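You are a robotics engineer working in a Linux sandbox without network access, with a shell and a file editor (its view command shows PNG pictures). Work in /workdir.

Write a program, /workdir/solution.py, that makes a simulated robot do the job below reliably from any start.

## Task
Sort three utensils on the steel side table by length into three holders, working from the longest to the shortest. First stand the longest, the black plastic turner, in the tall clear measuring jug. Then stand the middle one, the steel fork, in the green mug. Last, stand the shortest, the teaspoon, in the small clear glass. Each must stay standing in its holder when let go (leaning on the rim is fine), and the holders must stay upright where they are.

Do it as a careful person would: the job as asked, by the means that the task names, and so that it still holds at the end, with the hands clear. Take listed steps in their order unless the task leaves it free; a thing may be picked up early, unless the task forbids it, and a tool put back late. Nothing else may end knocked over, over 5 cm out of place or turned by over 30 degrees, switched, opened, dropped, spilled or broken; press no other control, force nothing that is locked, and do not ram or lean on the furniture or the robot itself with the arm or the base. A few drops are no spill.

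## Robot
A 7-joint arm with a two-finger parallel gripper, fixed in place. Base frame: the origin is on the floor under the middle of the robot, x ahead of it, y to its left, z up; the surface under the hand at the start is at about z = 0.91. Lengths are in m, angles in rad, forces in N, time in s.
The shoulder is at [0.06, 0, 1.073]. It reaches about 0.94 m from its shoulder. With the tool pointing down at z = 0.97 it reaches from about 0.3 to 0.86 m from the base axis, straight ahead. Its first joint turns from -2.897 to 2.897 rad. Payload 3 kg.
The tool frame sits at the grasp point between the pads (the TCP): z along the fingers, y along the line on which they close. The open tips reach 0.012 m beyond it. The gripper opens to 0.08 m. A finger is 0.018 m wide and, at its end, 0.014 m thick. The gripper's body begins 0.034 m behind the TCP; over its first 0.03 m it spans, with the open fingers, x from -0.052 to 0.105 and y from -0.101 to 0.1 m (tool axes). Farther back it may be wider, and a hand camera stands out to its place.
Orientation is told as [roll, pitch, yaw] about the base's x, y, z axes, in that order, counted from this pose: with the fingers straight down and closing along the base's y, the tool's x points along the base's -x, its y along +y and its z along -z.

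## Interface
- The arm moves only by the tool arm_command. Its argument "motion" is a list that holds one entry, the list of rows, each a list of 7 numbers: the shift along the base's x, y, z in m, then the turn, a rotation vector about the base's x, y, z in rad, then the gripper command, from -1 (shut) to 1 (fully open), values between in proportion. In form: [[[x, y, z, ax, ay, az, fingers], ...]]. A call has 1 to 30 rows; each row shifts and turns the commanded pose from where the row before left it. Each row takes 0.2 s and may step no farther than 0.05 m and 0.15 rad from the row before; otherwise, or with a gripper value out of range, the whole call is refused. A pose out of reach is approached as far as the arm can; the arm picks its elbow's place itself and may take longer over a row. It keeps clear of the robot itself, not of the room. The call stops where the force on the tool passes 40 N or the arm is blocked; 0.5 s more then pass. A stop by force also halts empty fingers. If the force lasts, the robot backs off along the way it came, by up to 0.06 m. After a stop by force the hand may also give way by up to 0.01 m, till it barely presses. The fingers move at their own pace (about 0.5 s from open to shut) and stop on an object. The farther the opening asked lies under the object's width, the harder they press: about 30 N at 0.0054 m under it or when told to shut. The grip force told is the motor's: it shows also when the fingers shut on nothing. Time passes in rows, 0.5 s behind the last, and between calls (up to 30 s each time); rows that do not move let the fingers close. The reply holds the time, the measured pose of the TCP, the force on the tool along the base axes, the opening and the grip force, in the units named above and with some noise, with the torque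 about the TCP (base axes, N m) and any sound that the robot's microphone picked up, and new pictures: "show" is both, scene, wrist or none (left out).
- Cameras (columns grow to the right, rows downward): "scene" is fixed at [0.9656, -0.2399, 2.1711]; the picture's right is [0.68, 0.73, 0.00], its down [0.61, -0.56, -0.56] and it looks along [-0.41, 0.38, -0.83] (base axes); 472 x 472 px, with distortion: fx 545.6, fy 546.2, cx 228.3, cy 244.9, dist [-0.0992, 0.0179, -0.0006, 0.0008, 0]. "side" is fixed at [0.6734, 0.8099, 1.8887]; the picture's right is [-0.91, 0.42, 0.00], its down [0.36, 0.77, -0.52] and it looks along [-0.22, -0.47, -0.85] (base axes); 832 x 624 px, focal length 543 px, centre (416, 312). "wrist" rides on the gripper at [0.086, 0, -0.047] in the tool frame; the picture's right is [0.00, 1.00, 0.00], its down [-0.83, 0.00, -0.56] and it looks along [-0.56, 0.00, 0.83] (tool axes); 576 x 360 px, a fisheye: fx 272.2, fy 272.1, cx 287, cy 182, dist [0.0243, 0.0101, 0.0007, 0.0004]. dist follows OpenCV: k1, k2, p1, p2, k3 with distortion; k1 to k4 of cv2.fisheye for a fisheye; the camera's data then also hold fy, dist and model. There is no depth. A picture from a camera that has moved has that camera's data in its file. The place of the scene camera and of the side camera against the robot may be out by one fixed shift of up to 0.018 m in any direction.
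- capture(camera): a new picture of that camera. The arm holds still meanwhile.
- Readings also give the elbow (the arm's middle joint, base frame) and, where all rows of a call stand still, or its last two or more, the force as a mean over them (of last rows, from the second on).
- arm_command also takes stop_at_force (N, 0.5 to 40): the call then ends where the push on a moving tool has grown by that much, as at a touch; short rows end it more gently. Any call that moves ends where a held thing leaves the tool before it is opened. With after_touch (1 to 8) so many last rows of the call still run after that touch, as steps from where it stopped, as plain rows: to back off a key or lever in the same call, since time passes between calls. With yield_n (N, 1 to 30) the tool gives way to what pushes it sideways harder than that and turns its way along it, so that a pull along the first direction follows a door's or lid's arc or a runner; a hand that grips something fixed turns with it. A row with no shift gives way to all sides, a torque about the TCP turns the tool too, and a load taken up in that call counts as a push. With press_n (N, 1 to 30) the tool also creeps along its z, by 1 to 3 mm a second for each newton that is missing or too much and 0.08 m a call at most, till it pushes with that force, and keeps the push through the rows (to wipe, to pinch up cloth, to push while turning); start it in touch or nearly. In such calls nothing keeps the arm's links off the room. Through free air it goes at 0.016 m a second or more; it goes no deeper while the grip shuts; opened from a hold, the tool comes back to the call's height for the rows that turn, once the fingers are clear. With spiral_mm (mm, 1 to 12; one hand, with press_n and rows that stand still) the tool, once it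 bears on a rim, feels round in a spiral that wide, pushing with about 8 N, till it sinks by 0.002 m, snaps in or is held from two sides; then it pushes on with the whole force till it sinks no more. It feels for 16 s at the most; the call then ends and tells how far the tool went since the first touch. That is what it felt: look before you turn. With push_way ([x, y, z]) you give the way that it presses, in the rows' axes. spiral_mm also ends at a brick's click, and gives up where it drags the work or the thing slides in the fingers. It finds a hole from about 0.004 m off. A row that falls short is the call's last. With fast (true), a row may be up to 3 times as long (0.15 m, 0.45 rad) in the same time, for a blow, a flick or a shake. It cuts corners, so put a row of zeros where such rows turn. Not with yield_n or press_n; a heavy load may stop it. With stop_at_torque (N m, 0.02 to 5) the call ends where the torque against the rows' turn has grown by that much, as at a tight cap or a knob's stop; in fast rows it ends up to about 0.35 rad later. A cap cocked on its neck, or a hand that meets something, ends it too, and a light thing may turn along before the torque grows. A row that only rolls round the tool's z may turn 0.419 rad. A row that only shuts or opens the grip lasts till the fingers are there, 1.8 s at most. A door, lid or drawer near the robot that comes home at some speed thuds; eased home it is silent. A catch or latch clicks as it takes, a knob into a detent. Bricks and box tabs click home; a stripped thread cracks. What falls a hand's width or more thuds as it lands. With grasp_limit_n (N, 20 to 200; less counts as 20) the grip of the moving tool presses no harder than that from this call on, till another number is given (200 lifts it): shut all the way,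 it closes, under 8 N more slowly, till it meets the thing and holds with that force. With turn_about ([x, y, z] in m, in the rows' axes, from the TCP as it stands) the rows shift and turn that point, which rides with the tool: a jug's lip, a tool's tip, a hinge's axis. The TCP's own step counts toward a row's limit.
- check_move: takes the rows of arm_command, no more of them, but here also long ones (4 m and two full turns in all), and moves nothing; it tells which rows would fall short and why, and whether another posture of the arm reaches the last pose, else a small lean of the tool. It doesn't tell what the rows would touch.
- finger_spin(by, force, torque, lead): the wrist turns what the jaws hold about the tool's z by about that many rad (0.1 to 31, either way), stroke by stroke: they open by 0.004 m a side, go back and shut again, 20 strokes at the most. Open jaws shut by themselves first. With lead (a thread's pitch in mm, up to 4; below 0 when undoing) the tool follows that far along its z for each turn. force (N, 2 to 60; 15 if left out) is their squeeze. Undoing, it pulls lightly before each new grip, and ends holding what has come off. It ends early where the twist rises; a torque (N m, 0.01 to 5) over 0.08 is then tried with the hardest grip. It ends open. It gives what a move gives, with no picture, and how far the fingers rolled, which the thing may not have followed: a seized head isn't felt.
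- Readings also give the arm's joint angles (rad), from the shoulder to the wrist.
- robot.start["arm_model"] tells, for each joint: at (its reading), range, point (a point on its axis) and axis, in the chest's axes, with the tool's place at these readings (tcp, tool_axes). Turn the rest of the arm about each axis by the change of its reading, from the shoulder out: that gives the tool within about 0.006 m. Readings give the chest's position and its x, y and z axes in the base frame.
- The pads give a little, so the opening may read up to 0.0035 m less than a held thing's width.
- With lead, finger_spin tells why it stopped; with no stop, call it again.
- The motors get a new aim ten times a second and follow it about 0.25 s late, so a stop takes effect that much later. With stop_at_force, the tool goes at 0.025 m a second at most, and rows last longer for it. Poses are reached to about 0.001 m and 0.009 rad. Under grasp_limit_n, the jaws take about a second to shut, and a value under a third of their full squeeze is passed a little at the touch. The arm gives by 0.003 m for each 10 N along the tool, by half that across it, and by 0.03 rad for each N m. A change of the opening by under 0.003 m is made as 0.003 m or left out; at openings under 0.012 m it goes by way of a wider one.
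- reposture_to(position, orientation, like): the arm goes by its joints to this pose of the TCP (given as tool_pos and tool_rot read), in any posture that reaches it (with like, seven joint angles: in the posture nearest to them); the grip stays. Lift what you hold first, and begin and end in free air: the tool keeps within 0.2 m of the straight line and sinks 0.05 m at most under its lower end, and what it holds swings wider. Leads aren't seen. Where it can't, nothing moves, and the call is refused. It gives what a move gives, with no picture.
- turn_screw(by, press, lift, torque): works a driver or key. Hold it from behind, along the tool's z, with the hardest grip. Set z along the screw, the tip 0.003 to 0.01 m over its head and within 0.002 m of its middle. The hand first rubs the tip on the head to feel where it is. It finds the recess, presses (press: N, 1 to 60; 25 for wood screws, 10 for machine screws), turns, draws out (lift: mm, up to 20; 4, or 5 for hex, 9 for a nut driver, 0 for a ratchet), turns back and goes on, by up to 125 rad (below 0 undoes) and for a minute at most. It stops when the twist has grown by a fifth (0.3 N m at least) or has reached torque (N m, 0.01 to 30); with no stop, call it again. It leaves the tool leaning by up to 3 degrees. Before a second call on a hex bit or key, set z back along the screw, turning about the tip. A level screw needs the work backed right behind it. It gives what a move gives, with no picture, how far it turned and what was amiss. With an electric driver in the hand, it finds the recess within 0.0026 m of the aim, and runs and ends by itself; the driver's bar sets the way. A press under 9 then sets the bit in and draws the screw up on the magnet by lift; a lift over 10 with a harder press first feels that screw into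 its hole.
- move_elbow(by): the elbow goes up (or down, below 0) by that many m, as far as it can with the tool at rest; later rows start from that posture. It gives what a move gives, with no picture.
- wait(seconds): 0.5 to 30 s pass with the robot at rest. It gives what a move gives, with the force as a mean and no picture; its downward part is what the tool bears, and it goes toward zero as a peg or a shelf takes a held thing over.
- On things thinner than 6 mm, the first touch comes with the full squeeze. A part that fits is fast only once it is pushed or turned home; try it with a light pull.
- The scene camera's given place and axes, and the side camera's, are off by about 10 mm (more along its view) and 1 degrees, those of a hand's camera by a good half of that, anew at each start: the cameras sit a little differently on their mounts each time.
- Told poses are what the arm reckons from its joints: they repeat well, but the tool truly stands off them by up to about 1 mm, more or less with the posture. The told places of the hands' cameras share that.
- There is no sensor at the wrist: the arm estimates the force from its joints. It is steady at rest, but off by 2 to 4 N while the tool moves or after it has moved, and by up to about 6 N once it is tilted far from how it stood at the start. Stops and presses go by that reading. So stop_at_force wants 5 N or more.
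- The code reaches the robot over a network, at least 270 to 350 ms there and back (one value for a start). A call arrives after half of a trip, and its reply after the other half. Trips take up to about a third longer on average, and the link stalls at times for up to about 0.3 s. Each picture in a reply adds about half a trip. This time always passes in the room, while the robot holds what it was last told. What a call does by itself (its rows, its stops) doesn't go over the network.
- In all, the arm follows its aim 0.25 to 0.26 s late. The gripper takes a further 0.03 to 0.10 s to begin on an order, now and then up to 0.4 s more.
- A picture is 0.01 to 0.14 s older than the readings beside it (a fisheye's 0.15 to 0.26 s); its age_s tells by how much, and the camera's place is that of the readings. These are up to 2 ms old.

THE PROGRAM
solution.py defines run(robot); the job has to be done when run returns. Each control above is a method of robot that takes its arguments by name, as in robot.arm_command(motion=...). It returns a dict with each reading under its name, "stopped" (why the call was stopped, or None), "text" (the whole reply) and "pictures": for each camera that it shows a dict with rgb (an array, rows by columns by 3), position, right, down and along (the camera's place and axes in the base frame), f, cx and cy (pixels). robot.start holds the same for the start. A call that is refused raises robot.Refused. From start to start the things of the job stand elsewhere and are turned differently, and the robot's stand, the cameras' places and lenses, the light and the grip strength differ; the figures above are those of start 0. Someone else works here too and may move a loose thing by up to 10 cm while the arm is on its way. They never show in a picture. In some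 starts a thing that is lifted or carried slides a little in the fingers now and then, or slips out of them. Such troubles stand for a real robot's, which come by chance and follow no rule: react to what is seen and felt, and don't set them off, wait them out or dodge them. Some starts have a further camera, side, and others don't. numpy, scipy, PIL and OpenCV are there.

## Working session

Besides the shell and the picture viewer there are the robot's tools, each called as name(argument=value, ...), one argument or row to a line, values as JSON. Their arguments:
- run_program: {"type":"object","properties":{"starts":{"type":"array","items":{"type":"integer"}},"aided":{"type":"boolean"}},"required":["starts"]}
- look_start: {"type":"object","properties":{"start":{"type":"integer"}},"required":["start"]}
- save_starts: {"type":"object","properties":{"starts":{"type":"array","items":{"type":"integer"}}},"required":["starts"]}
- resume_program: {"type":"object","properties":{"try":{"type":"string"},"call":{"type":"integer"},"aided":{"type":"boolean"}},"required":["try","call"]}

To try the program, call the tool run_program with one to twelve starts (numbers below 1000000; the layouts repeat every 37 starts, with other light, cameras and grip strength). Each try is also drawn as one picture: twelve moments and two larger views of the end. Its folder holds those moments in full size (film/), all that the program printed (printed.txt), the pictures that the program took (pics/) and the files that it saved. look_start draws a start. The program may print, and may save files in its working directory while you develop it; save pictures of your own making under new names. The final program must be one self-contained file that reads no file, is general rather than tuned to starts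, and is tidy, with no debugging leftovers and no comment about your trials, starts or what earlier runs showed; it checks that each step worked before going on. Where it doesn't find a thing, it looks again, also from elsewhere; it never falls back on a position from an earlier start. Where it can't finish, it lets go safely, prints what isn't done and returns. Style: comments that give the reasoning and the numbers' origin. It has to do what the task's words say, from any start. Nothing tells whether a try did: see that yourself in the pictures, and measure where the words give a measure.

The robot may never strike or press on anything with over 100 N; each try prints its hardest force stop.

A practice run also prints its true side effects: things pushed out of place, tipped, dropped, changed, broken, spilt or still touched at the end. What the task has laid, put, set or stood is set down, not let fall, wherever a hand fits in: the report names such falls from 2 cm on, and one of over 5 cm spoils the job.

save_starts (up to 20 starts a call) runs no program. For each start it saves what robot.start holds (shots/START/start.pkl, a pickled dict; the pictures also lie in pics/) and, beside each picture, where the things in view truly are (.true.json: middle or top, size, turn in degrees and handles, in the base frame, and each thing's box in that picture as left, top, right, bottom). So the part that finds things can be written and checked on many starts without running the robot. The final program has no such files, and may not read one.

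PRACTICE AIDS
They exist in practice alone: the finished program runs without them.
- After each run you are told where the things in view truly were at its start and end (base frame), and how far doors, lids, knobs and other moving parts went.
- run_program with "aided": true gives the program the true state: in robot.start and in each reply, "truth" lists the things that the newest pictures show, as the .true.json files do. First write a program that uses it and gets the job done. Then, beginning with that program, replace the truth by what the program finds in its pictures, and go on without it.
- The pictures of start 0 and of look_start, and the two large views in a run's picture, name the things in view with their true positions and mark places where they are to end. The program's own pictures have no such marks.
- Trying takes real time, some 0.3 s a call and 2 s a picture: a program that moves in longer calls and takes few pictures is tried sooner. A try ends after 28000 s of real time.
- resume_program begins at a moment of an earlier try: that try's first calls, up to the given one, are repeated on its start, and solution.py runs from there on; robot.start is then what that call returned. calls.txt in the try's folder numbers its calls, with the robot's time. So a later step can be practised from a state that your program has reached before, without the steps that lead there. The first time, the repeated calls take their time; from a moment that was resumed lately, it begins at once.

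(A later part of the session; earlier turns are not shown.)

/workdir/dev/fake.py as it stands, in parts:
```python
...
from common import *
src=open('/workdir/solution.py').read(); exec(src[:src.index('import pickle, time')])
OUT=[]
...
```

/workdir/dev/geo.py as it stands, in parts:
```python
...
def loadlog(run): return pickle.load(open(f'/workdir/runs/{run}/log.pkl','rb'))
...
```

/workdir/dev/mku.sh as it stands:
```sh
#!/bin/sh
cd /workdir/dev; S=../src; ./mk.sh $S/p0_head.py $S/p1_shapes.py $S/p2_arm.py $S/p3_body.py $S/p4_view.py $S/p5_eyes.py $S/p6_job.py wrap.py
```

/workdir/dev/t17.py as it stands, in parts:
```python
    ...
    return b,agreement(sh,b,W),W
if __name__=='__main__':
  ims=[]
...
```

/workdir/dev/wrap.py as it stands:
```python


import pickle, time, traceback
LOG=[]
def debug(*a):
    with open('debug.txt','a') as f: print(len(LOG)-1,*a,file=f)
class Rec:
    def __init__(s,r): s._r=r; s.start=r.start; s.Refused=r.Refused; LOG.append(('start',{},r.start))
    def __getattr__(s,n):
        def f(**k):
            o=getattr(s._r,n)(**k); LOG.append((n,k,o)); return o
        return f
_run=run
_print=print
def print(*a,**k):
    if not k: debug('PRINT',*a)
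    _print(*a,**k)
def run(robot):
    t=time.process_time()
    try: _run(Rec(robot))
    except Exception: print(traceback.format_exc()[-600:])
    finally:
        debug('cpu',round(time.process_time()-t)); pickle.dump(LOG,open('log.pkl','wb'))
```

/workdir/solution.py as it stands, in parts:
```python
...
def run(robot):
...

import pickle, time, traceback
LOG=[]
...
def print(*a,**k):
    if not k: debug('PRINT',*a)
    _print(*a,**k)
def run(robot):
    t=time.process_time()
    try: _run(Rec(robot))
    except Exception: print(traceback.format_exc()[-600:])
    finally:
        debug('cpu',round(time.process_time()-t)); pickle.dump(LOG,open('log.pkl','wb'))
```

run_program(
  starts=[0,7,10],
  aided=true,
)

```text
start 0: the program ran to its end; ended at 54 s after 32 calls; force stops 0; side effects: none; picture: runs/010_start0/film.png
truly, at the start (base frame, m): black turner middle [0.186, 0.358, 0.932], turned -85.0 degrees; measuring jug middle [0.612, 0.158, 0.982], turned -10.0 degrees; fork middle [0.704, 0.472, 0.921], turned -136.0 degrees; tea mug middle [0.35, 0.168, 0.957], turned -17.0 degrees; teaspoon middle [0.576, 0.701, 0.917], turned 3.0 degrees; small glass middle [0.427, 0.557, 0.95], turned 100.0 degrees
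truly, at the end (base frame, m): black turner middle [0.186, 0.358, 0.932], turned -85.0 degrees; measuring jug middle [0.612, 0.158, 0.982], turned -10.0 degrees; fork middle [0.704, 0.472, 0.921], turned -136.0 degrees; tea mug middle [0.35, 0.168, 0.957], turned -17.0 degrees; teaspoon middle [0.576, 0.701, 0.917], turned 3.0 degrees; small glass middle [0.427, 0.557, 0.95], turned 100.0 degrees; white dish middle [0.172, 0.407, 0.921], turned 135.0 degrees
on.py", line 1122, in plans
    return plan_moves(self.body.arm, self.body.joints, moves, costs, self.obstacles(but), opening, load, most)
                                                                     ~~~~~~~~~~~~~~^^^^^
  File "solution.py", line 1110, in obstacles
    for x, y, radius, top in shape.blocks(place)]
                             ~~~~~~~~~~~~^^^^^^^
  File "solution.py", line 150, in blocks
    lugs += [(0.01 - self.radii[1] - self.spout, 0, self.top - 0.004)] * bool(self.spout)
                     ~~~~~~~~~~^^^
IndexError: index 1 is out of bounds for axis 0 with size 1

start 7: the program ran to its end; ended at 52 s after 32 calls; force stops 0; side effects: none; picture: runs/010_start7/film.png
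truly, at the start (base frame, m): black turner middle [0.186, 0.358, 0.932], turned -85.0 degrees; measuring jug middle [0.493, 0.182, 0.982], turned -168.0 degrees; fork middle [0.783, 0.124, 0.921], turned 76.0 degrees; tea mug middle [0.656, 0.335, 0.957], turned -135.0 degrees; teaspoon middle [0.697, 0.564, 0.917], turned 117.0 degrees; small glass middle [0.33, 0.53, 0.95], turned 116.0 degrees
truly, at the end (base frame, m): black turner middle [0.186, 0.358, 0.932], turned -85.0 degrees; measuring jug middle [0.493, 0.182, 0.982], turned -168.0 degrees; fork middle [0.783, 0.124, 0.921], turned 76.0 degrees; tea mug middle [0.656, 0.335, 0.957], turned -135.0 degrees; teaspoon middle [0.697, 0.564, 0.917], turned 117.0 degrees; small glass middle [0.33, 0.53, 0.95], turned 116.0 degrees; white dish middle [0.172, 0.407, 0.921], turned 135.0 degrees
on.py", line 1122, in plans
    return plan_moves(self.body.arm, self.body.joints, moves, costs, self.obstacles(but), opening, load, most)
                                                                     ~~~~~~~~~~~~~~^^^^^
  File "solution.py", line 1110, in obstacles
    for x, y, radius, top in shape.blocks(place)]
                             ~~~~~~~~~~~~^^^^^^^
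  File "solution.py", line 150, in blocks
    lugs += [(0.01 - self.radii[1] - self.spout, 0, self.top - 0.004)] * bool(self.spout)
                     ~~~~~~~~~~^^^
IndexError: index 1 is out of bounds for axis 0 with size 1

start 10: the program ran to its end; ended at 55 s after 32 calls; force stops 0; side effects: none; picture: runs/010_start10/film.png
truly, at the start (base frame, m): black turner middle [0.116, 0.358, 0.932], turned -85.0 degrees; measuring jug middle [0.618, 0.115, 0.982], turned 120.0 degrees; fork middle [0.745, 0.439, 0.921], turned 137.0 degrees; tea mug middle [0.256, 0.182, 0.957], turned -177.0 degrees; teaspoon middle [0.438, 0.727, 0.917], turned -124.0 degrees; small glass middle [0.414, 0.337, 0.95], turned 85.0 degrees; cured ham slice middle [-0.019, 0.567, 0.953], its own corners [[-0.001, 0.608, 0.953], [-0.06, 0.55, 0.951], [-0.038, 0.523, 0.957], [0.024, 0.583, 0.955]], 64% lying open; ham slice middle [0.008, 0.659, 0.958], its own corners [[0.049, 0.637, 0.952], [-0.025, 0.693, 0.95], [-0.028, 0.688, 0.953], [0.057, 0.633, 0.955]], 28% lying open; ham slice middle [-0.062, 0.612, 0.961], its own corners [[-0.045, 0.615, 0.976], [-0.069, 0.639, 0.964], [-0.085, 0.594, 0.966], [-0.05, 0.596, 0.969]], 46% lying open; ham slice middle [-0.034, 0.627, 0.95], its own corners [[0.026, 0.61, 0.95], [-0.04, 0.684, 0.95], [-0.091, 0.649, 0.95], [-0.029, 0.568, 0.95]], 100% lying open; ham slice middle [0.043, 0.706, 0.956], its own corners [[0.079, 0.69, 0.956], [0.013, 0.737, 0.954], [-0.004, 0.713, 0.958], [0.055, 0.665, 0.953]], 30% lying open; ham slice middle [0.036, 0.691, 0.95], its own corners [[0.093, 0.687, 0.95], [0.03, 0.748, 0.95], [-0.024, 0.714, 0.95], [0.046, 0.633, 0.95]], 100% lying open; white dish middle [0.101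, 0.407, 0.921], turned 135.0 degrees; ham slice middle [-0.059, 0.633, 0.959], its own corners [[-0.046, 0.621, 0.981], [-0.067, 0.637, 0.974], [-0.087, 0.621, 0.954], [-0.039, 0.609, 0.957]], 35% lying open; drain shelf middle [-0.033, 0.626, 0.931], turned 133.0 degrees; cured ham slice middle [-0.098, 0.53, 0.958], its own corners [[-0.073, 0.533, 0.951], [-0.106, 0.554, 0.951], [-0.113, 0.536, 0.973], [-0.089, 0.523, 0.972]], 38% lying open
truly, at the end (base frame, m): black turner middle [0.116, 0.358, 0.932], turned -85.0 degrees; measuring jug middle [0.618, 0.115, 0.982], turned 120.0 degrees; fork middle [0.745, 0.439, 0.921], turned 137.0 degrees; tea mug middle [0.256, 0.182, 0.957], turned -177.0 degrees; teaspoon middle [0.438, 0.727, 0.917], turned -124.0 degrees; small glass middle [0.414, 0.337, 0.95], turned 85.0 degrees; white dish middle [0.101, 0.407, 0.921], turned 135.0 degrees
on.py", line 1122, in plans
    return plan_moves(self.body.arm, self.body.joints, moves, costs, self.obstacles(but), opening, load, most)
                                                                     ~~~~~~~~~~~~~~^^^^^
  File "solution.py", line 1110, in obstacles
    for x, y, radius, top in shape.blocks(place)]
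                             ~~~~~~~~~~~~^^^^^^^
  File "solution.py", line 150, in blocks
    lugs += [(0.01 - self.radii[1] - self.spout, 0, self.top - 0.004)] * bool(self.spout)
                     ~~~~~~~~~~^^^
IndexError: index 1 is out of bounds for axis 0 with size 1
```

```bash
cd /workdir/src; sed -i 's/lugs += \[(0.01 - self.radii\[1\] - self.spout/lugs += [(0.01 - self.radii.max() - self.spout/' p1_shapes.py; cd ../dev; ./mku.sh; cat > replay.py <<'E'
# replays a log against the current solution.py; stops where the calls part
import sys,time,traceback
from geo import loadlog
import numpy as np
src=open('/workdir/solution.py').read(); exec(compile(src[:src.index('import pickle, time')],'solution.py','exec'))
class End(BaseException): pass
class Replay:
    class Refused(Exception): pass
    def __init__(s,run): s.L=loadlog(run); s.start=s.L[0][2]; s.i=0
    def __getattr__(s,n):
        def f(**k):
            if s.i+1>=len(s.L): raise End('log ends')
            m,kk,o=s.L[s.i+1]
            if m!=n: raise End(f'parts at {s.i+1}: {n} vs {m}')
            s.i+=1; return o
        return f
if __name__=='__main__':
    R=Replay(sys.argv[1]); lo=int(sys.argv[2]) if len(sys.argv)>2 else 0
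    def debug(*a):
        if R.i>=lo and a[0]!='route': print(R.i,*a,flush=True)
    t=time.time()
    try: run(R)
    except End as e: print(e)
    print(round(time.time()-t),'s')
E
python replay.py 010_start10
```

```text
15 calib 6 [-5.2 -2.1  5.8  0.7  0.5 -0.3] 1.13
15 calib 6 [-4.3 -1.8  5.8  0.7  0.4 -0.4] 1.13
15 anchor green mug [5.3000e-01 8.6038e+02]
15 anchor dish [7.9000e-01 8.6811e+02]
15 search measuring jug [0.624 0.102] [5.4000e-01 1.7566e+03] [2.54, 0.67]
15 search small glass [0.411 0.337] [6.100e-01 7.059e+02] [2.38, 0.38]
15 search paper roll [0.884 0.252] [  0.68 654.49] [2.7, 0.35]
15 search ham tray [-0.033  0.624] [5.7000e-01 8.7688e+02] [2.3, 1.84]
15 search greasing pad [0.295 0.789] [4.5000e-01 7.0078e+02] [1.56, 0.34]
32 calib 36 [-3.7 -4.7  3.8  0.2  0.3 -0.3] 1.16
32 calib 36 [-3.6 -4.7  3.8  0.2  0.3 -0.3] 1.14
32 calib 36 [-3.5 -4.7  3.8  0.2  0.2 -0.3] 1.06
32 search turner [0.115 0.356] [8.60000e-01 1.51917e+03] [2.87, 2.94, 4.46, 1.67, 1.19, 2.16]
log ends
13 s
```

```bash
cd /workdir/dev; python - <<'E'
s=open('wrap.py').read()
s=s.replace('''def debug(*a):
    with open('debug.txt','a') as f: print(len(LOG)-1,*a,file=f)''','''np.set_printoptions(suppress=True)
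def debug(*a):
    with open('debug.txt','a') as f: _print(len(LOG)-1,*a,file=f)''').replace('[-600:]','[-350:]')
open('wrap.py','w').write(s)
s=open('replay.py').read().replace("class End","np.set_printoptions(suppress=True)\nclass End"); open('replay.py','w').write(s)
E
./mku.sh
```

```text
(no output)
```

run_program(
  starts=[0,7],
  aided=true,
)

```text
start 0: the program ran to its end; ended at 286 s after 163 calls; force stops 0; side effects: none; picture: runs/011_start0/film.png
truly, at the start (base frame, m): black turner middle [0.186, 0.358, 0.932], turned -85.0 degrees; measuring jug middle [0.612, 0.158, 0.982], turned -10.0 degrees; fork middle [0.704, 0.472, 0.921], turned -136.0 degrees; tea mug middle [0.35, 0.168, 0.957], turned -17.0 degrees; teaspoon middle [0.576, 0.701, 0.917], turned 3.0 degrees; small glass middle [0.427, 0.557, 0.95], turned 100.0 degrees
truly, at the end (base frame, m): black turner middle [0.615, 0.144, 1.009], turned -44.0 degrees; measuring jug middle [0.612, 0.158, 0.982], turned -10.0 degrees; fork middle [0.31, 0.159, 0.998], turned 29.0 degrees; tea mug middle [0.35, 0.168, 0.957], turned -17.0 degrees; teaspoon middle [0.41, 0.562, 0.976], turned -17.0 degrees; small glass middle [0.427, 0.557, 0.95], turned 100.0 degrees; greasing pad middle [0.368, 0.792, 0.942], turned 135.0 degrees; ham slice middle [0.114, 0.706, 0.956], its own corners [[0.149, 0.69, 0.956], [0.084, 0.737, 0.954], [0.067, 0.713, 0.958], [0.126, 0.665, 0.953]], 30% lying open; white dish middle [0.172, 0.407, 0.921], turned 135.0 degrees; ham slice middle [0.107, 0.691, 0.95], its own corners [[0.164, 0.687, 0.95], [0.1, 0.748, 0.95], [0.047, 0.714, 0.95], [0.116, 0.633, 0.95]], 100% lying open; ham slice middle [0.079, 0.659, 0.958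], its own corners [[0.12, 0.637, 0.952], [0.046, 0.693, 0.95], [0.043, 0.688, 0.953], [0.128, 0.633, 0.955]], 28% lying open
truly, parts that move: pail handle turns from 0 (shut) to 190 (open) degrees: -0 at the start, -0 to -0 on the way, -0 at the end
The turner stands in the measuring jug.
The fork stands in the green mug.
The teaspoon stands in the small glass.

start 7: the program ran to its end; ended at 392 s after 227 calls; force stops 0; side effects: none; picture: runs/011_start7/film.png
truly, at the start (base frame, m): black turner middle [0.186, 0.358, 0.932], turned -85.0 degrees; measuring jug middle [0.493, 0.182, 0.982], turned -168.0 degrees; fork middle [0.783, 0.124, 0.921], turned 76.0 degrees; tea mug middle [0.656, 0.335, 0.957], turned -135.0 degrees; teaspoon middle [0.697, 0.564, 0.917], turned 117.0 degrees; small glass middle [0.33, 0.53, 0.95], turned 116.0 degrees
truly, at the end (base frame, m): black turner middle [0.53, 0.175, 1.009], turned -25.0 degrees; measuring jug middle [0.494, 0.182, 0.982], turned -167.0 degrees; fork middle [0.694, 0.34, 0.998], turned 160.0 degrees; tea mug middle [0.656, 0.334, 0.957], turned -135.0 degrees; teaspoon middle [0.312, 0.532, 0.976], turned -3.0 degrees; small glass middle [0.33, 0.53, 0.95], turned 116.0 degrees; white dish middle [0.172, 0.407, 0.921], turned 135.0 degrees; cured ham slice middle [0.052, 0.567, 0.953], its own corners [[0.07, 0.608, 0.953], [0.01, 0.55, 0.951], [0.033, 0.523, 0.957], [0.095, 0.583, 0.955]], 64% lying open; greasing pad middle [0.368, 0.792, 0.942], turned 135.0 degrees; ham slice middle [0.079, 0.659, 0.958], its own corners [[0.12, 0.637, 0.952], [0.046, 0.693, 0.95], [0.043, 0.688, 0.953], [0.128, 0.633, 0.955]], 28% lying open; ham slice middle [0.114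, 0.706, 0.956], its own corners [[0.149, 0.69, 0.956], [0.084, 0.737, 0.954], [0.067, 0.713, 0.958], [0.126, 0.665, 0.953]], 30% lying open; ham slice middle [0.107, 0.691, 0.95], its own corners [[0.164, 0.687, 0.95], [0.1, 0.748, 0.95], [0.047, 0.714, 0.95], [0.116, 0.633, 0.95]], 100% lying open; ham slice middle [0.037, 0.627, 0.95], its own corners [[0.097, 0.61, 0.95], [0.031, 0.684, 0.95], [-0.02, 0.649, 0.95], [0.042, 0.568, 0.95]], 100% lying open; drain shelf middle [0.037, 0.626, 0.931], turned 133.0 degrees; ham slice middle [0.009, 0.612, 0.961], its own corners [[0.026, 0.615, 0.976], [0.002, 0.639, 0.964], [-0.014, 0.594, 0.966], [0.021, 0.596, 0.969]], 46% lying open; ham pan middle [0.037, 0.626, 0.943], turned 133.0 degrees
teaspoon: the teaspoon is nowhere to be seen
The turner stands in the measuring jug.
The fork stands in the green mug.
The teaspoon stands in the small glass.
```

```bash
cd /workdir; ls; ls dev src runs | head -120; wc -l src/*.py; cat dev/mku.sh dev/wrap.py dev/dbg.sh
```

```text
dev
pics
runs
shots
solution.py
src
start0
dev:
a.png
a10.png
a5.png
aided_eyes.py
b.png
cal35.npy
cal35.py
cal_006_start0.pkl
cal_006_start1.pkl
cal_006_start12.pkl
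cal_006_start15.pkl
cal_006_start18.pkl
cal_006_start3.pkl
cal_006_start5.pkl
cal_006_start8.pkl
cal_009_start10.pkl
cal_009_start14.pkl
cal_009_start15.pkl
cal_009_start18.pkl
cal_009_start2.pkl
cal_009_start4.pkl
cal_009_start5.pkl
cal_009_start7.pkl
common.py
dbg.sh
debug.txt
dims.py
e1.py
e2.py
e3.py
f0.txt
f1.txt
fake.py
fitturner.py
geo.py
inhand.py
kin0.py
lay.py
mk.sh
mka.sh
mku.sh
o1.txt
o2.txt
qs.py
r13_006_start0.pkl
r13_009_start2.pkl
replay.py
sc0.png
sc12.png
sc24.png
sc36.png
si.png
t1.py
t10.py
t11.py
t12.py
t13.py
t14.py
t15.py
t16.py
t17.py
t2.py
t25.py
t3.py
t4.py
t5.py
t6.py
t7.py
t8.py
t9.py
t_reach.py
tl.py
vis.py
wr.png
wr.py
wrap.py
xarm.py
xlib.py

runs:
003_start0
004_start35
005_start0
005_start1
005_start12
005_start15
005_start18
005_start2
005_start20
005_start3
005_start5
005_start8
006_start0
006_start1
006_start12
006_start15
006_start18
006_start3
006_start5
006_start8
007_start0
007_start1
008_start1
008_start2
008_start3
008_start4
008_start5
008_start6
008_start7
008_start8
009_start10
009_start14
009_start15
009_start18
009_start2
009_start4
009_start5
009_start7
010_start0
   76 src/p0_head.py
  205 src/p1_shapes.py
  189 src/p2_arm.py
  106 src/p3_body.py
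  281 src/p4_view.py
  168 src/p5_eyes.py
  456 src/p6_job.py
 1481 total
#!/bin/sh
cd /workdir/dev; S=../src; ./mk.sh $S/p0_head.py $S/p1_shapes.py $S/p2_arm.py $S/p3_body.py $S/p4_view.py $S/p5_eyes.py $S/p6_job.py wrap.py


import pickle, time, traceback
LOG=[]
np.set_printoptions(suppress=True)
def debug(*a):
    with open('debug.txt','a') as f: _print(len(LOG)-1,*a,file=f)
class Rec:
    def __init__(s,r): s._r=r; s.start=r.start; s.Refused=r.Refused; LOG.append(('start',{},r.start))
    def __getattr__(s,n):
        def f(**k):
            o=getattr(s._r,n)(**k); LOG.append((n,k,o)); return o
        return f
_run=run
_print=print
def print(*a,**k):
    if not k: debug('PRINT',*a)
    _print(*a,**k)
def run(robot):
    t=time.process_time()
    try: _run(Rec(robot))
    except Exception: print(traceback.format_exc()[-350:])
    finally:
        debug('cpu',round(time.process_time()-t)); pickle.dump(LOG,open('log.pkl','wb'))
#!/bin/bash
for d in /workdir/runs/$1; do echo "== $(basename $d)"; sed 's/stopped in row \([0-9]*\): the force on the tool changed.*got/T\1/; s/\[\[.*\]\]//; s/teaspoon/sp/g; s/turner/tu/g; s/  */ /g; s/None //' $d/debug.txt | awk '$2!="route" || $5>0.003' | cut -c1-${2:-110} | tr '\n' ';'; echo; done
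```

```bash
cd /workdir; cat src/p0_head.py src/p1_shapes.py
```

```text
"""Stand the turner in the jug, the fork in the mug and the teaspoon in the glass.

A survey with the hand's camera finds every thing by matching its outline, and the same
outlines correct the cameras' mounts.  Each utensil is taken by its handle with the hand
leaning 35 degrees, so that a quarter turn hangs it head down with the hand still above the
holder's rim.  Head down keeps its weight inside the holder.  Where that grip is out of reach
or hemmed in, the utensil is first laid on a free spot of the table.

Poses are 4 x 4 matrices in the base frame; lengths are in m and angles in rad.
"""
import copy
import itertools
from dataclasses import dataclass

import cv2
import numpy as np
from scipy import fft
from scipy.optimize import least_squares
from scipy.spatial import ConvexHull
from scipy.spatial.transform import Rotation

TABLE = 0.91  # height of the table top, from the robot's description
UP = np.array([0.0, 0.0, 1.0])
DEG = np.pi / 180


class Trouble(Exception):
    """A step did not work; the message tells what was seen or felt."""


# ---------------------------------------------------------------- poses

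def pose(shift=(0, 0, 0), turn=(0, 0, 0)):
    """The pose that turns by a rotation vector and then shifts; stacks of either give a stack."""
    shift, turn = np.broadcast_arrays(np.array(shift, float), np.array(turn, float))
    matrix = np.tile(np.eye(4), (*shift.shape[:-1], 1, 1))
    matrix[..., :3, :3] = Rotation.from_rotvec(turn.reshape(-1, 3).copy()).as_matrix().reshape(*shift.shape, 3)
    matrix[..., :3, 3] = shift
    return matrix


def about(axis, angle):
    """The turn, or the stack of turns, about "x", "y" or "z"."""
    return pose(turn=np.multiply.outer(angle, np.eye(3)["xyz".index(axis)]))


def combinations(*choices):
    """One array for each list of choices, which together run through every combination."""
    return np.array(list(itertools.product(*choices)), float).T


def apply(poses, points):
    """Points (n, 3), given in one pose or in a stack of poses, in the outer frame."""
    return points @ np.swapaxes(poses[..., :3, :3], -1, -2) + poses[..., None, :3, 3]


def turn_between(start, end):
    """The rotation vector, about the base's axes, that leads from one pose to another."""
    return Rotation.from_matrix(end[..., :3, :3] @ np.swapaxes(start[..., :3, :3], -1, -2)).as_rotvec()


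def heading(angle):
    """The level unit vector at that angle from the base's x."""
    return np.stack([np.cos(angle), np.sin(angle), np.zeros_like(angle)], -1)


def bearing(vector):
    return np.arctan2(vector[..., 1], vector[..., 0])


def norm(vectors):
    return np.linalg.norm(vectors, axis=-1)


def unit(vectors):
    return vectors / (norm(vectors)[..., None] + 1e-12)


# ---------------------------------------------------------------- the things' shapes
#
# Each shape tells, in its own frame: `outline(eye)`, the strokes that show from a point;
# `levels`, its outline from above in parts of about one height; `rests` and `turns`, the ways
# in which it may be on the table; `corners`, the points that move most as it turns; and
# `solids`, the points of its convex parts.  `blocks(place)` are upright cylinders
# (x, y, radius, top) that cover it.

def table_of(text):
    """Two rows of numbers in m from pairs "a:b" in mm."""
    return np.array([pair.split(":") for pair in text.split()], float).T / 1000


def strokes(points):
    """The pieces (n, 2, 3) of a line through points."""
    return np.stack([points[:-1], points[1:]], 1)


def arc(radius, height, start=-np.pi, end=np.pi, count=36):
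    return strokes(radius * heading(np.linspace(start, end, count + 1)) + height * UP)


def footed(points):
    """These points, and those on the table under them."""
    return np.vstack([points, points * [1, 1, 0]])


class Handle:
    """A cup's handle: a rod 12 mm thick along reach:height, in the plane of x and z."""

    def __init__(self, line):
        reach, height = table_of(line)
        self.line = np.column_stack([reach, np.zeros_like(reach), height])

    def outline(self, eye):
        aside = 0.006 * unit(np.cross(np.gradient(self.line, axis=0), eye - self.line))
        return np.vstack([strokes(self.line + aside), strokes(self.line - aside)])


class Round:
    """A thing that is round about an upright axis; its frame is under that axis, on the table.

    `rings` gives radius:height of its circular edges; with `wall`, the first two are the foot
    and the rim of a straight wall.  `inside` gives radius:height of its hollow, from the floor
    up.  A handle points along x, and a spout stands out so many metres on the other side.
    """

    def __init__(self, name, rings, wall=None, inside="", handle=None, spout=0):
        self.name, self.wall, self.handle, self.spout = name, wall, handle, spout
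        self.radii, self.heights = table_of(rings)
        self.top = self.heights.max()
        self.inside = table_of(inside) if inside else None
        self.rings = [arc(radius, height) for radius, height in zip(self.radii, self.heights)]
        self.levels = [ring for ring, radius in zip(self.rings, self.radii) if radius > 0.02]
        self.corners, self.rests, self.turns = np.zeros((1, 3)), [pose(TABLE * UP)], [0]
        self.solids = [footed(np.vstack(self.rings)[:, 0])] + ([handle.line] if handle else [])

    def outline(self, eye):
        if not self.wall:
            return np.vstack(self.rings)
        # The line of sight grazes the wall where the wall, drawn up to the eye's height, would.
        slope = (self.radii[1] - self.radii[0]) / (self.heights[1] - self.heights[0])
        half = np.arccos(np.clip((self.radii[0] + slope * eye[2]) / norm(eye[:2]), -1, 1))
        ends = bearing(eye) - half, bearing(eye) + half
        foot = self.rings[0] if self.wall == "clear" else arc(self.radii[0], self.heights[0], *ends, count=16)
        sides = [strokes(np.linspace(*(self.radii[:2, None] * heading(end) + self.heights[:2, None] * UP), 11))
                 for end in ends if half > 0]
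        return np.vstack([foot, *self.rings[1:], *sides])

    def blocks(self, place):
        lugs = [*(self.handle.line[:5] if self.handle else [])]
        lugs += [(0.01 - self.radii.max() - self.spout, 0, self.top - 0.004)] * bool(self.spout)
        return ([(*place[:2, 3], radius + 0.002, TABLE + height + 0.002) for radius, height in zip(self.radii, self.heights)]
                + [(x, y, 0.011, z + 0.006) for x, y, z in apply(place, np.reshape(lugs, (-1, 3)))])


class Tray:
    """An open box with its length along x."""

    def __init__(self, name, length, width, top):
        self.name, self.half, self.top = name, np.array([length, width]) / 2, top
        self.corners = np.array([(*(self.half * signs), top) for signs in ((1, 1), (-1, 1), (-1, -1), (1, -1))])
        self.levels = [np.vstack([strokes(np.linspace(self.corners[k - 1], self.corners[k], 13)) for k in range(4)])]
        self.rests, self.turns = [pose(TABLE * UP)], np.arange(0, 180, 4) * DEG
        self.solids = [footed(self.levels[0][:, 0])]

    def outline(self, eye):
        return self.levels[0]

    def blocks(self, place):
        length, width = self.half
        middles = [(x, 0, 0) for x in np.linspace(width - length, length - width, 5)]
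        corners = [(a * (length - 0.025), b * (width - 0.025), 0) for a in (-1, 1) for b in (-1, 1)]
        return [(x, y, radius, TABLE + self.top) for points, radius in ((middles, width + 0.004), (corners, 0.033))
                for x, y, _ in apply(place, np.array(points))]


class Utensil:
    """A bent strip; x runs from its middle to its head, and z is up as it lies face up.

    `heights` and `halves` give x:height and x:half width along it.  `holds` are the places (x)
    where the handle is gripped, the best first, and `lean` is how far it is set leaning.
    """

    def __init__(self, name, heights, halves, thickness, holds, leans, slits=(), keel=()):
        self.name, self.thickness, self.holds, self.leans = name, thickness, holds, leans
        self.heights, self.halves = table_of(heights), table_of(halves)
        along = np.linspace(*self.halves[0, [0, -1]], 41)
        self.spine, self.half = self.point(along), np.interp(along, *self.halves)
        across = self.half[:, None] * [0, 1, 0]
        self.edges = np.vstack([self.spine + across, self.spine - across])
        self.tip = self.spine[-1]
        self.underside = np.vstack([self.spine, *keel])
        self.corners = self.spine[[0, -1]]
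        along = np.union1d(self.halves[0], along[::2])
        side = self.point(along) + np.interp(along, *self.halves)[:, None] * [0, 1, 0]
        lines = [np.vstack([side, (side * [1, -1, 1])[::-1], side[:1]])]
        lines += [self.point(np.linspace(start, self.tip[0], 7)) + [0, sign * y, 0] for start, y in slits for sign in (-1, 1)]
        self.levels = [np.vstack([strokes(line) for line in lines])]
        self.solids = [self.edges.reshape(2, -1, 3)[:, k:k + 6].reshape(-1, 3) for k in range(0, 40, 5)]
        self.patch_points, self.patch_weights = self.patches()
        self.rests, self.turns = [self.at_rest(False), self.at_rest(True)], np.arange(0, 360, 5) * DEG

    def outline(self, eye):
        return self.levels[0]

    def patches(self):
        """Points on and round it, and rows of weights that each tell a part of it from the table nearby.

        Five parts along it are set against bands beside them, and both ends against what lies beyond.
        """
        x, y = combinations(np.arange(-0.125, 0.125, 0.003), np.arange(-0.06, 0.061, 0.002))
        aside, beyond = np.abs(y) - np.interp(x, *self.halves), np.abs(x) - self.tip[0]
        fifth = np.floor(2.5 * (x / self.tip[0] + 1))
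        parts = [((fifth == k) & (aside < 0), (fifth == k) & (aside > 0.005) & (aside < 0.015)) for k in range(5)]
        parts += [((end * x > 0) & (aside < 0) & (beyond < 0) & (beyond > -0.02),
                   (end * x > 0) & (np.abs(y) < 0.005) & (beyond > 0.006) & (beyond < 0.022)) for end in (-1, 1)]
        weights = np.array([on / on.sum() - off / off.sum() for on, off in parts])
        used = weights.any(0)
        return (self.point(x) + np.outer(y, [0, 1, 0]))[used], weights[:, used]

    def point(self, along):
        return np.stack([along, np.zeros_like(along), np.interp(along, *self.heights)], -1)

    def balls(self, place):
        """Balls of 8 mm radius over its two edges."""
        return np.array([(*point, 0.008) for point in apply(place, self.edges[::3])])

    def blocks(self, place):
        return [(x, y, half + 0.003, z + 0.004)
                for (x, y, z), half in zip(apply(place, self.spine[::2]), self.half[::2])]

    def leaning_in(self, holder):
        """Poses in a holder's frame with the head on its floor and the handle on its rim."""
        (floor_radius, rim_radius), (floor, rim) = holder.inside
        way, spin, off = combinations(np.arange(0, 360, 15) * DEG, np.array([-40, 0, 40, 140, 180, 220]) * DEG,
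                                      np.array([-0.8, -0.4, 0, 0.4]) * floor_radius)
        shaft = self.tip - self.point(self.tip[0] - (rim - floor))
        upright = about("y", np.pi / 2 + np.arctan2(shaft[2], shaft[0])) @ pose(-self.tip)
        return (about("z", way) @ pose(np.outer(off, [1, 0, 0]) + floor * UP)
                @ about("y", np.arctan2(rim_radius - 0.004 - off, rim - floor)) @ about("z", spin) @ upright)

    def at_rest(self, face_down):
        """How it lies on a level top: pitched so that its centre of mass is lowest."""
        turns = about("y", np.arange(-12, 12, 0.1) * DEG) @ about("x", np.pi * face_down)
        lowest = apply(turns, self.underside)[..., 2].min(1)
        best = np.argmin(np.average(apply(turns, self.spine)[..., 2], 1, self.half) - lowest)
        return pose((0, 0, TABLE + self.thickness / 2 - lowest[best])) @ turns[best]


# All measures are taken from close pictures of the things.
JUG = Round("measuring jug", "49.4:3 58.8:145", "clear", inside="47:4 56.5:145", spout=0.013,
            handle=Handle("64:134 73:135 82:134 90:131 95:120 95:105 95:90 95:75 94:60 94:45 93:30"))
MUG = Round("green mug", "37.5:4 38.9:94 35.2:94", "opaque", inside="34:7 35:95",
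            handle=Handle("43:79 50:83 58:82 67:74 72:60 72:52 70:45 66:37 60:29 52:23 43:19"))
GLASS = Round("small glass", "25.8:3 31:80", "opaque", inside="23:10 29:80")
DISH = Round("dish", "104.6:18.4")
PAD = Round("greasing pad", "15:15 22:58 39:9 15:64", "opaque")
ROLL = Round("paper roll", "55:0 55:229 17.5:229", "opaque")
TRAY = Tray("ham tray", 0.326, 0.176, 0.065)
# The first hold leaves the fingers 15 mm or more over the rim when the head stands on the floor.
# The first lean is enough to make the utensil settle away from the hand; the second, which is
# still within what the holder allows, lifts the hand over things nearby.
TURNER = Utensil("turner", "-105:21.7 0:4.3 20:1 105:1",
                 "-105:5 -101:10.5 -95:12.3 6:10.5 10:16 20:30 28:38 40:41.5 99:41.5 103:40 105:36",
                 0.002, holds=(-0.085, -0.06, -0.035, -0.01), leans=(5, 10))
FORK = Utensil("fork", "-97.5:3.5 -85:1.7 -70:2.5 -60:3.8 -40:6.8 -20:8.8 0:10.5 15:11.5 20:11.3 30:9 40:6 "
               "50:2.8 60:1.2 70:2.2 80:7 90:14.5 97.5:21",
               "-97.5:4 -90:5.3 -70:5.1 -50:4.6 -30:3.6 -10:2.9 10:2.4 16:2.7 22:5 30:9 36:11 45:12 60:12 97.5:11",
               0.0025, holds=(-0.028, -0.01, 0.008, -0.05, -0.08, 0.048), leans=(14, 22),
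               slits=[(0.0485, y) for y in (0.0018, 0.005, 0.0086)])
SPOON = Utensil("teaspoon", "-70:2 -58:1.2 -50:1.8 -40:3.2 -30:5 -20:7.2 -10:9.2 0:11.2 10:13 17:13.5 24:12.5 70:11",
                "-70:3.5 -50:4 -20:3.2 10:2.3 24:2.5 27:7.2 33:11.5 40:13.8 47:14.5 54:13.8 61:11.5 67:7.2 70:1",
                0.002, holds=(-0.028, -0.01, 0.01, -0.045, 0.047), leans=(12, 20), keel=[(0.045, 0, 0.001)])
# On the dish, the turner's blade lies 9.7 mm over the table and its handle rests on the rim.
TURNER.rests.append(pose((TABLE + 0.0097) * UP, (0, 2 * DEG, 0)))
STEEL = (FORK, SPOON)
PAIRS = {TURNER: JUG, FORK: MUG, SPOON: GLASS}


def apart(shape, one, others):
    """How far the shape's ends lie from each other in two poses."""
    return norm(apply(one, shape.corners) - apply(others, shape.corners)).max(-1)
```

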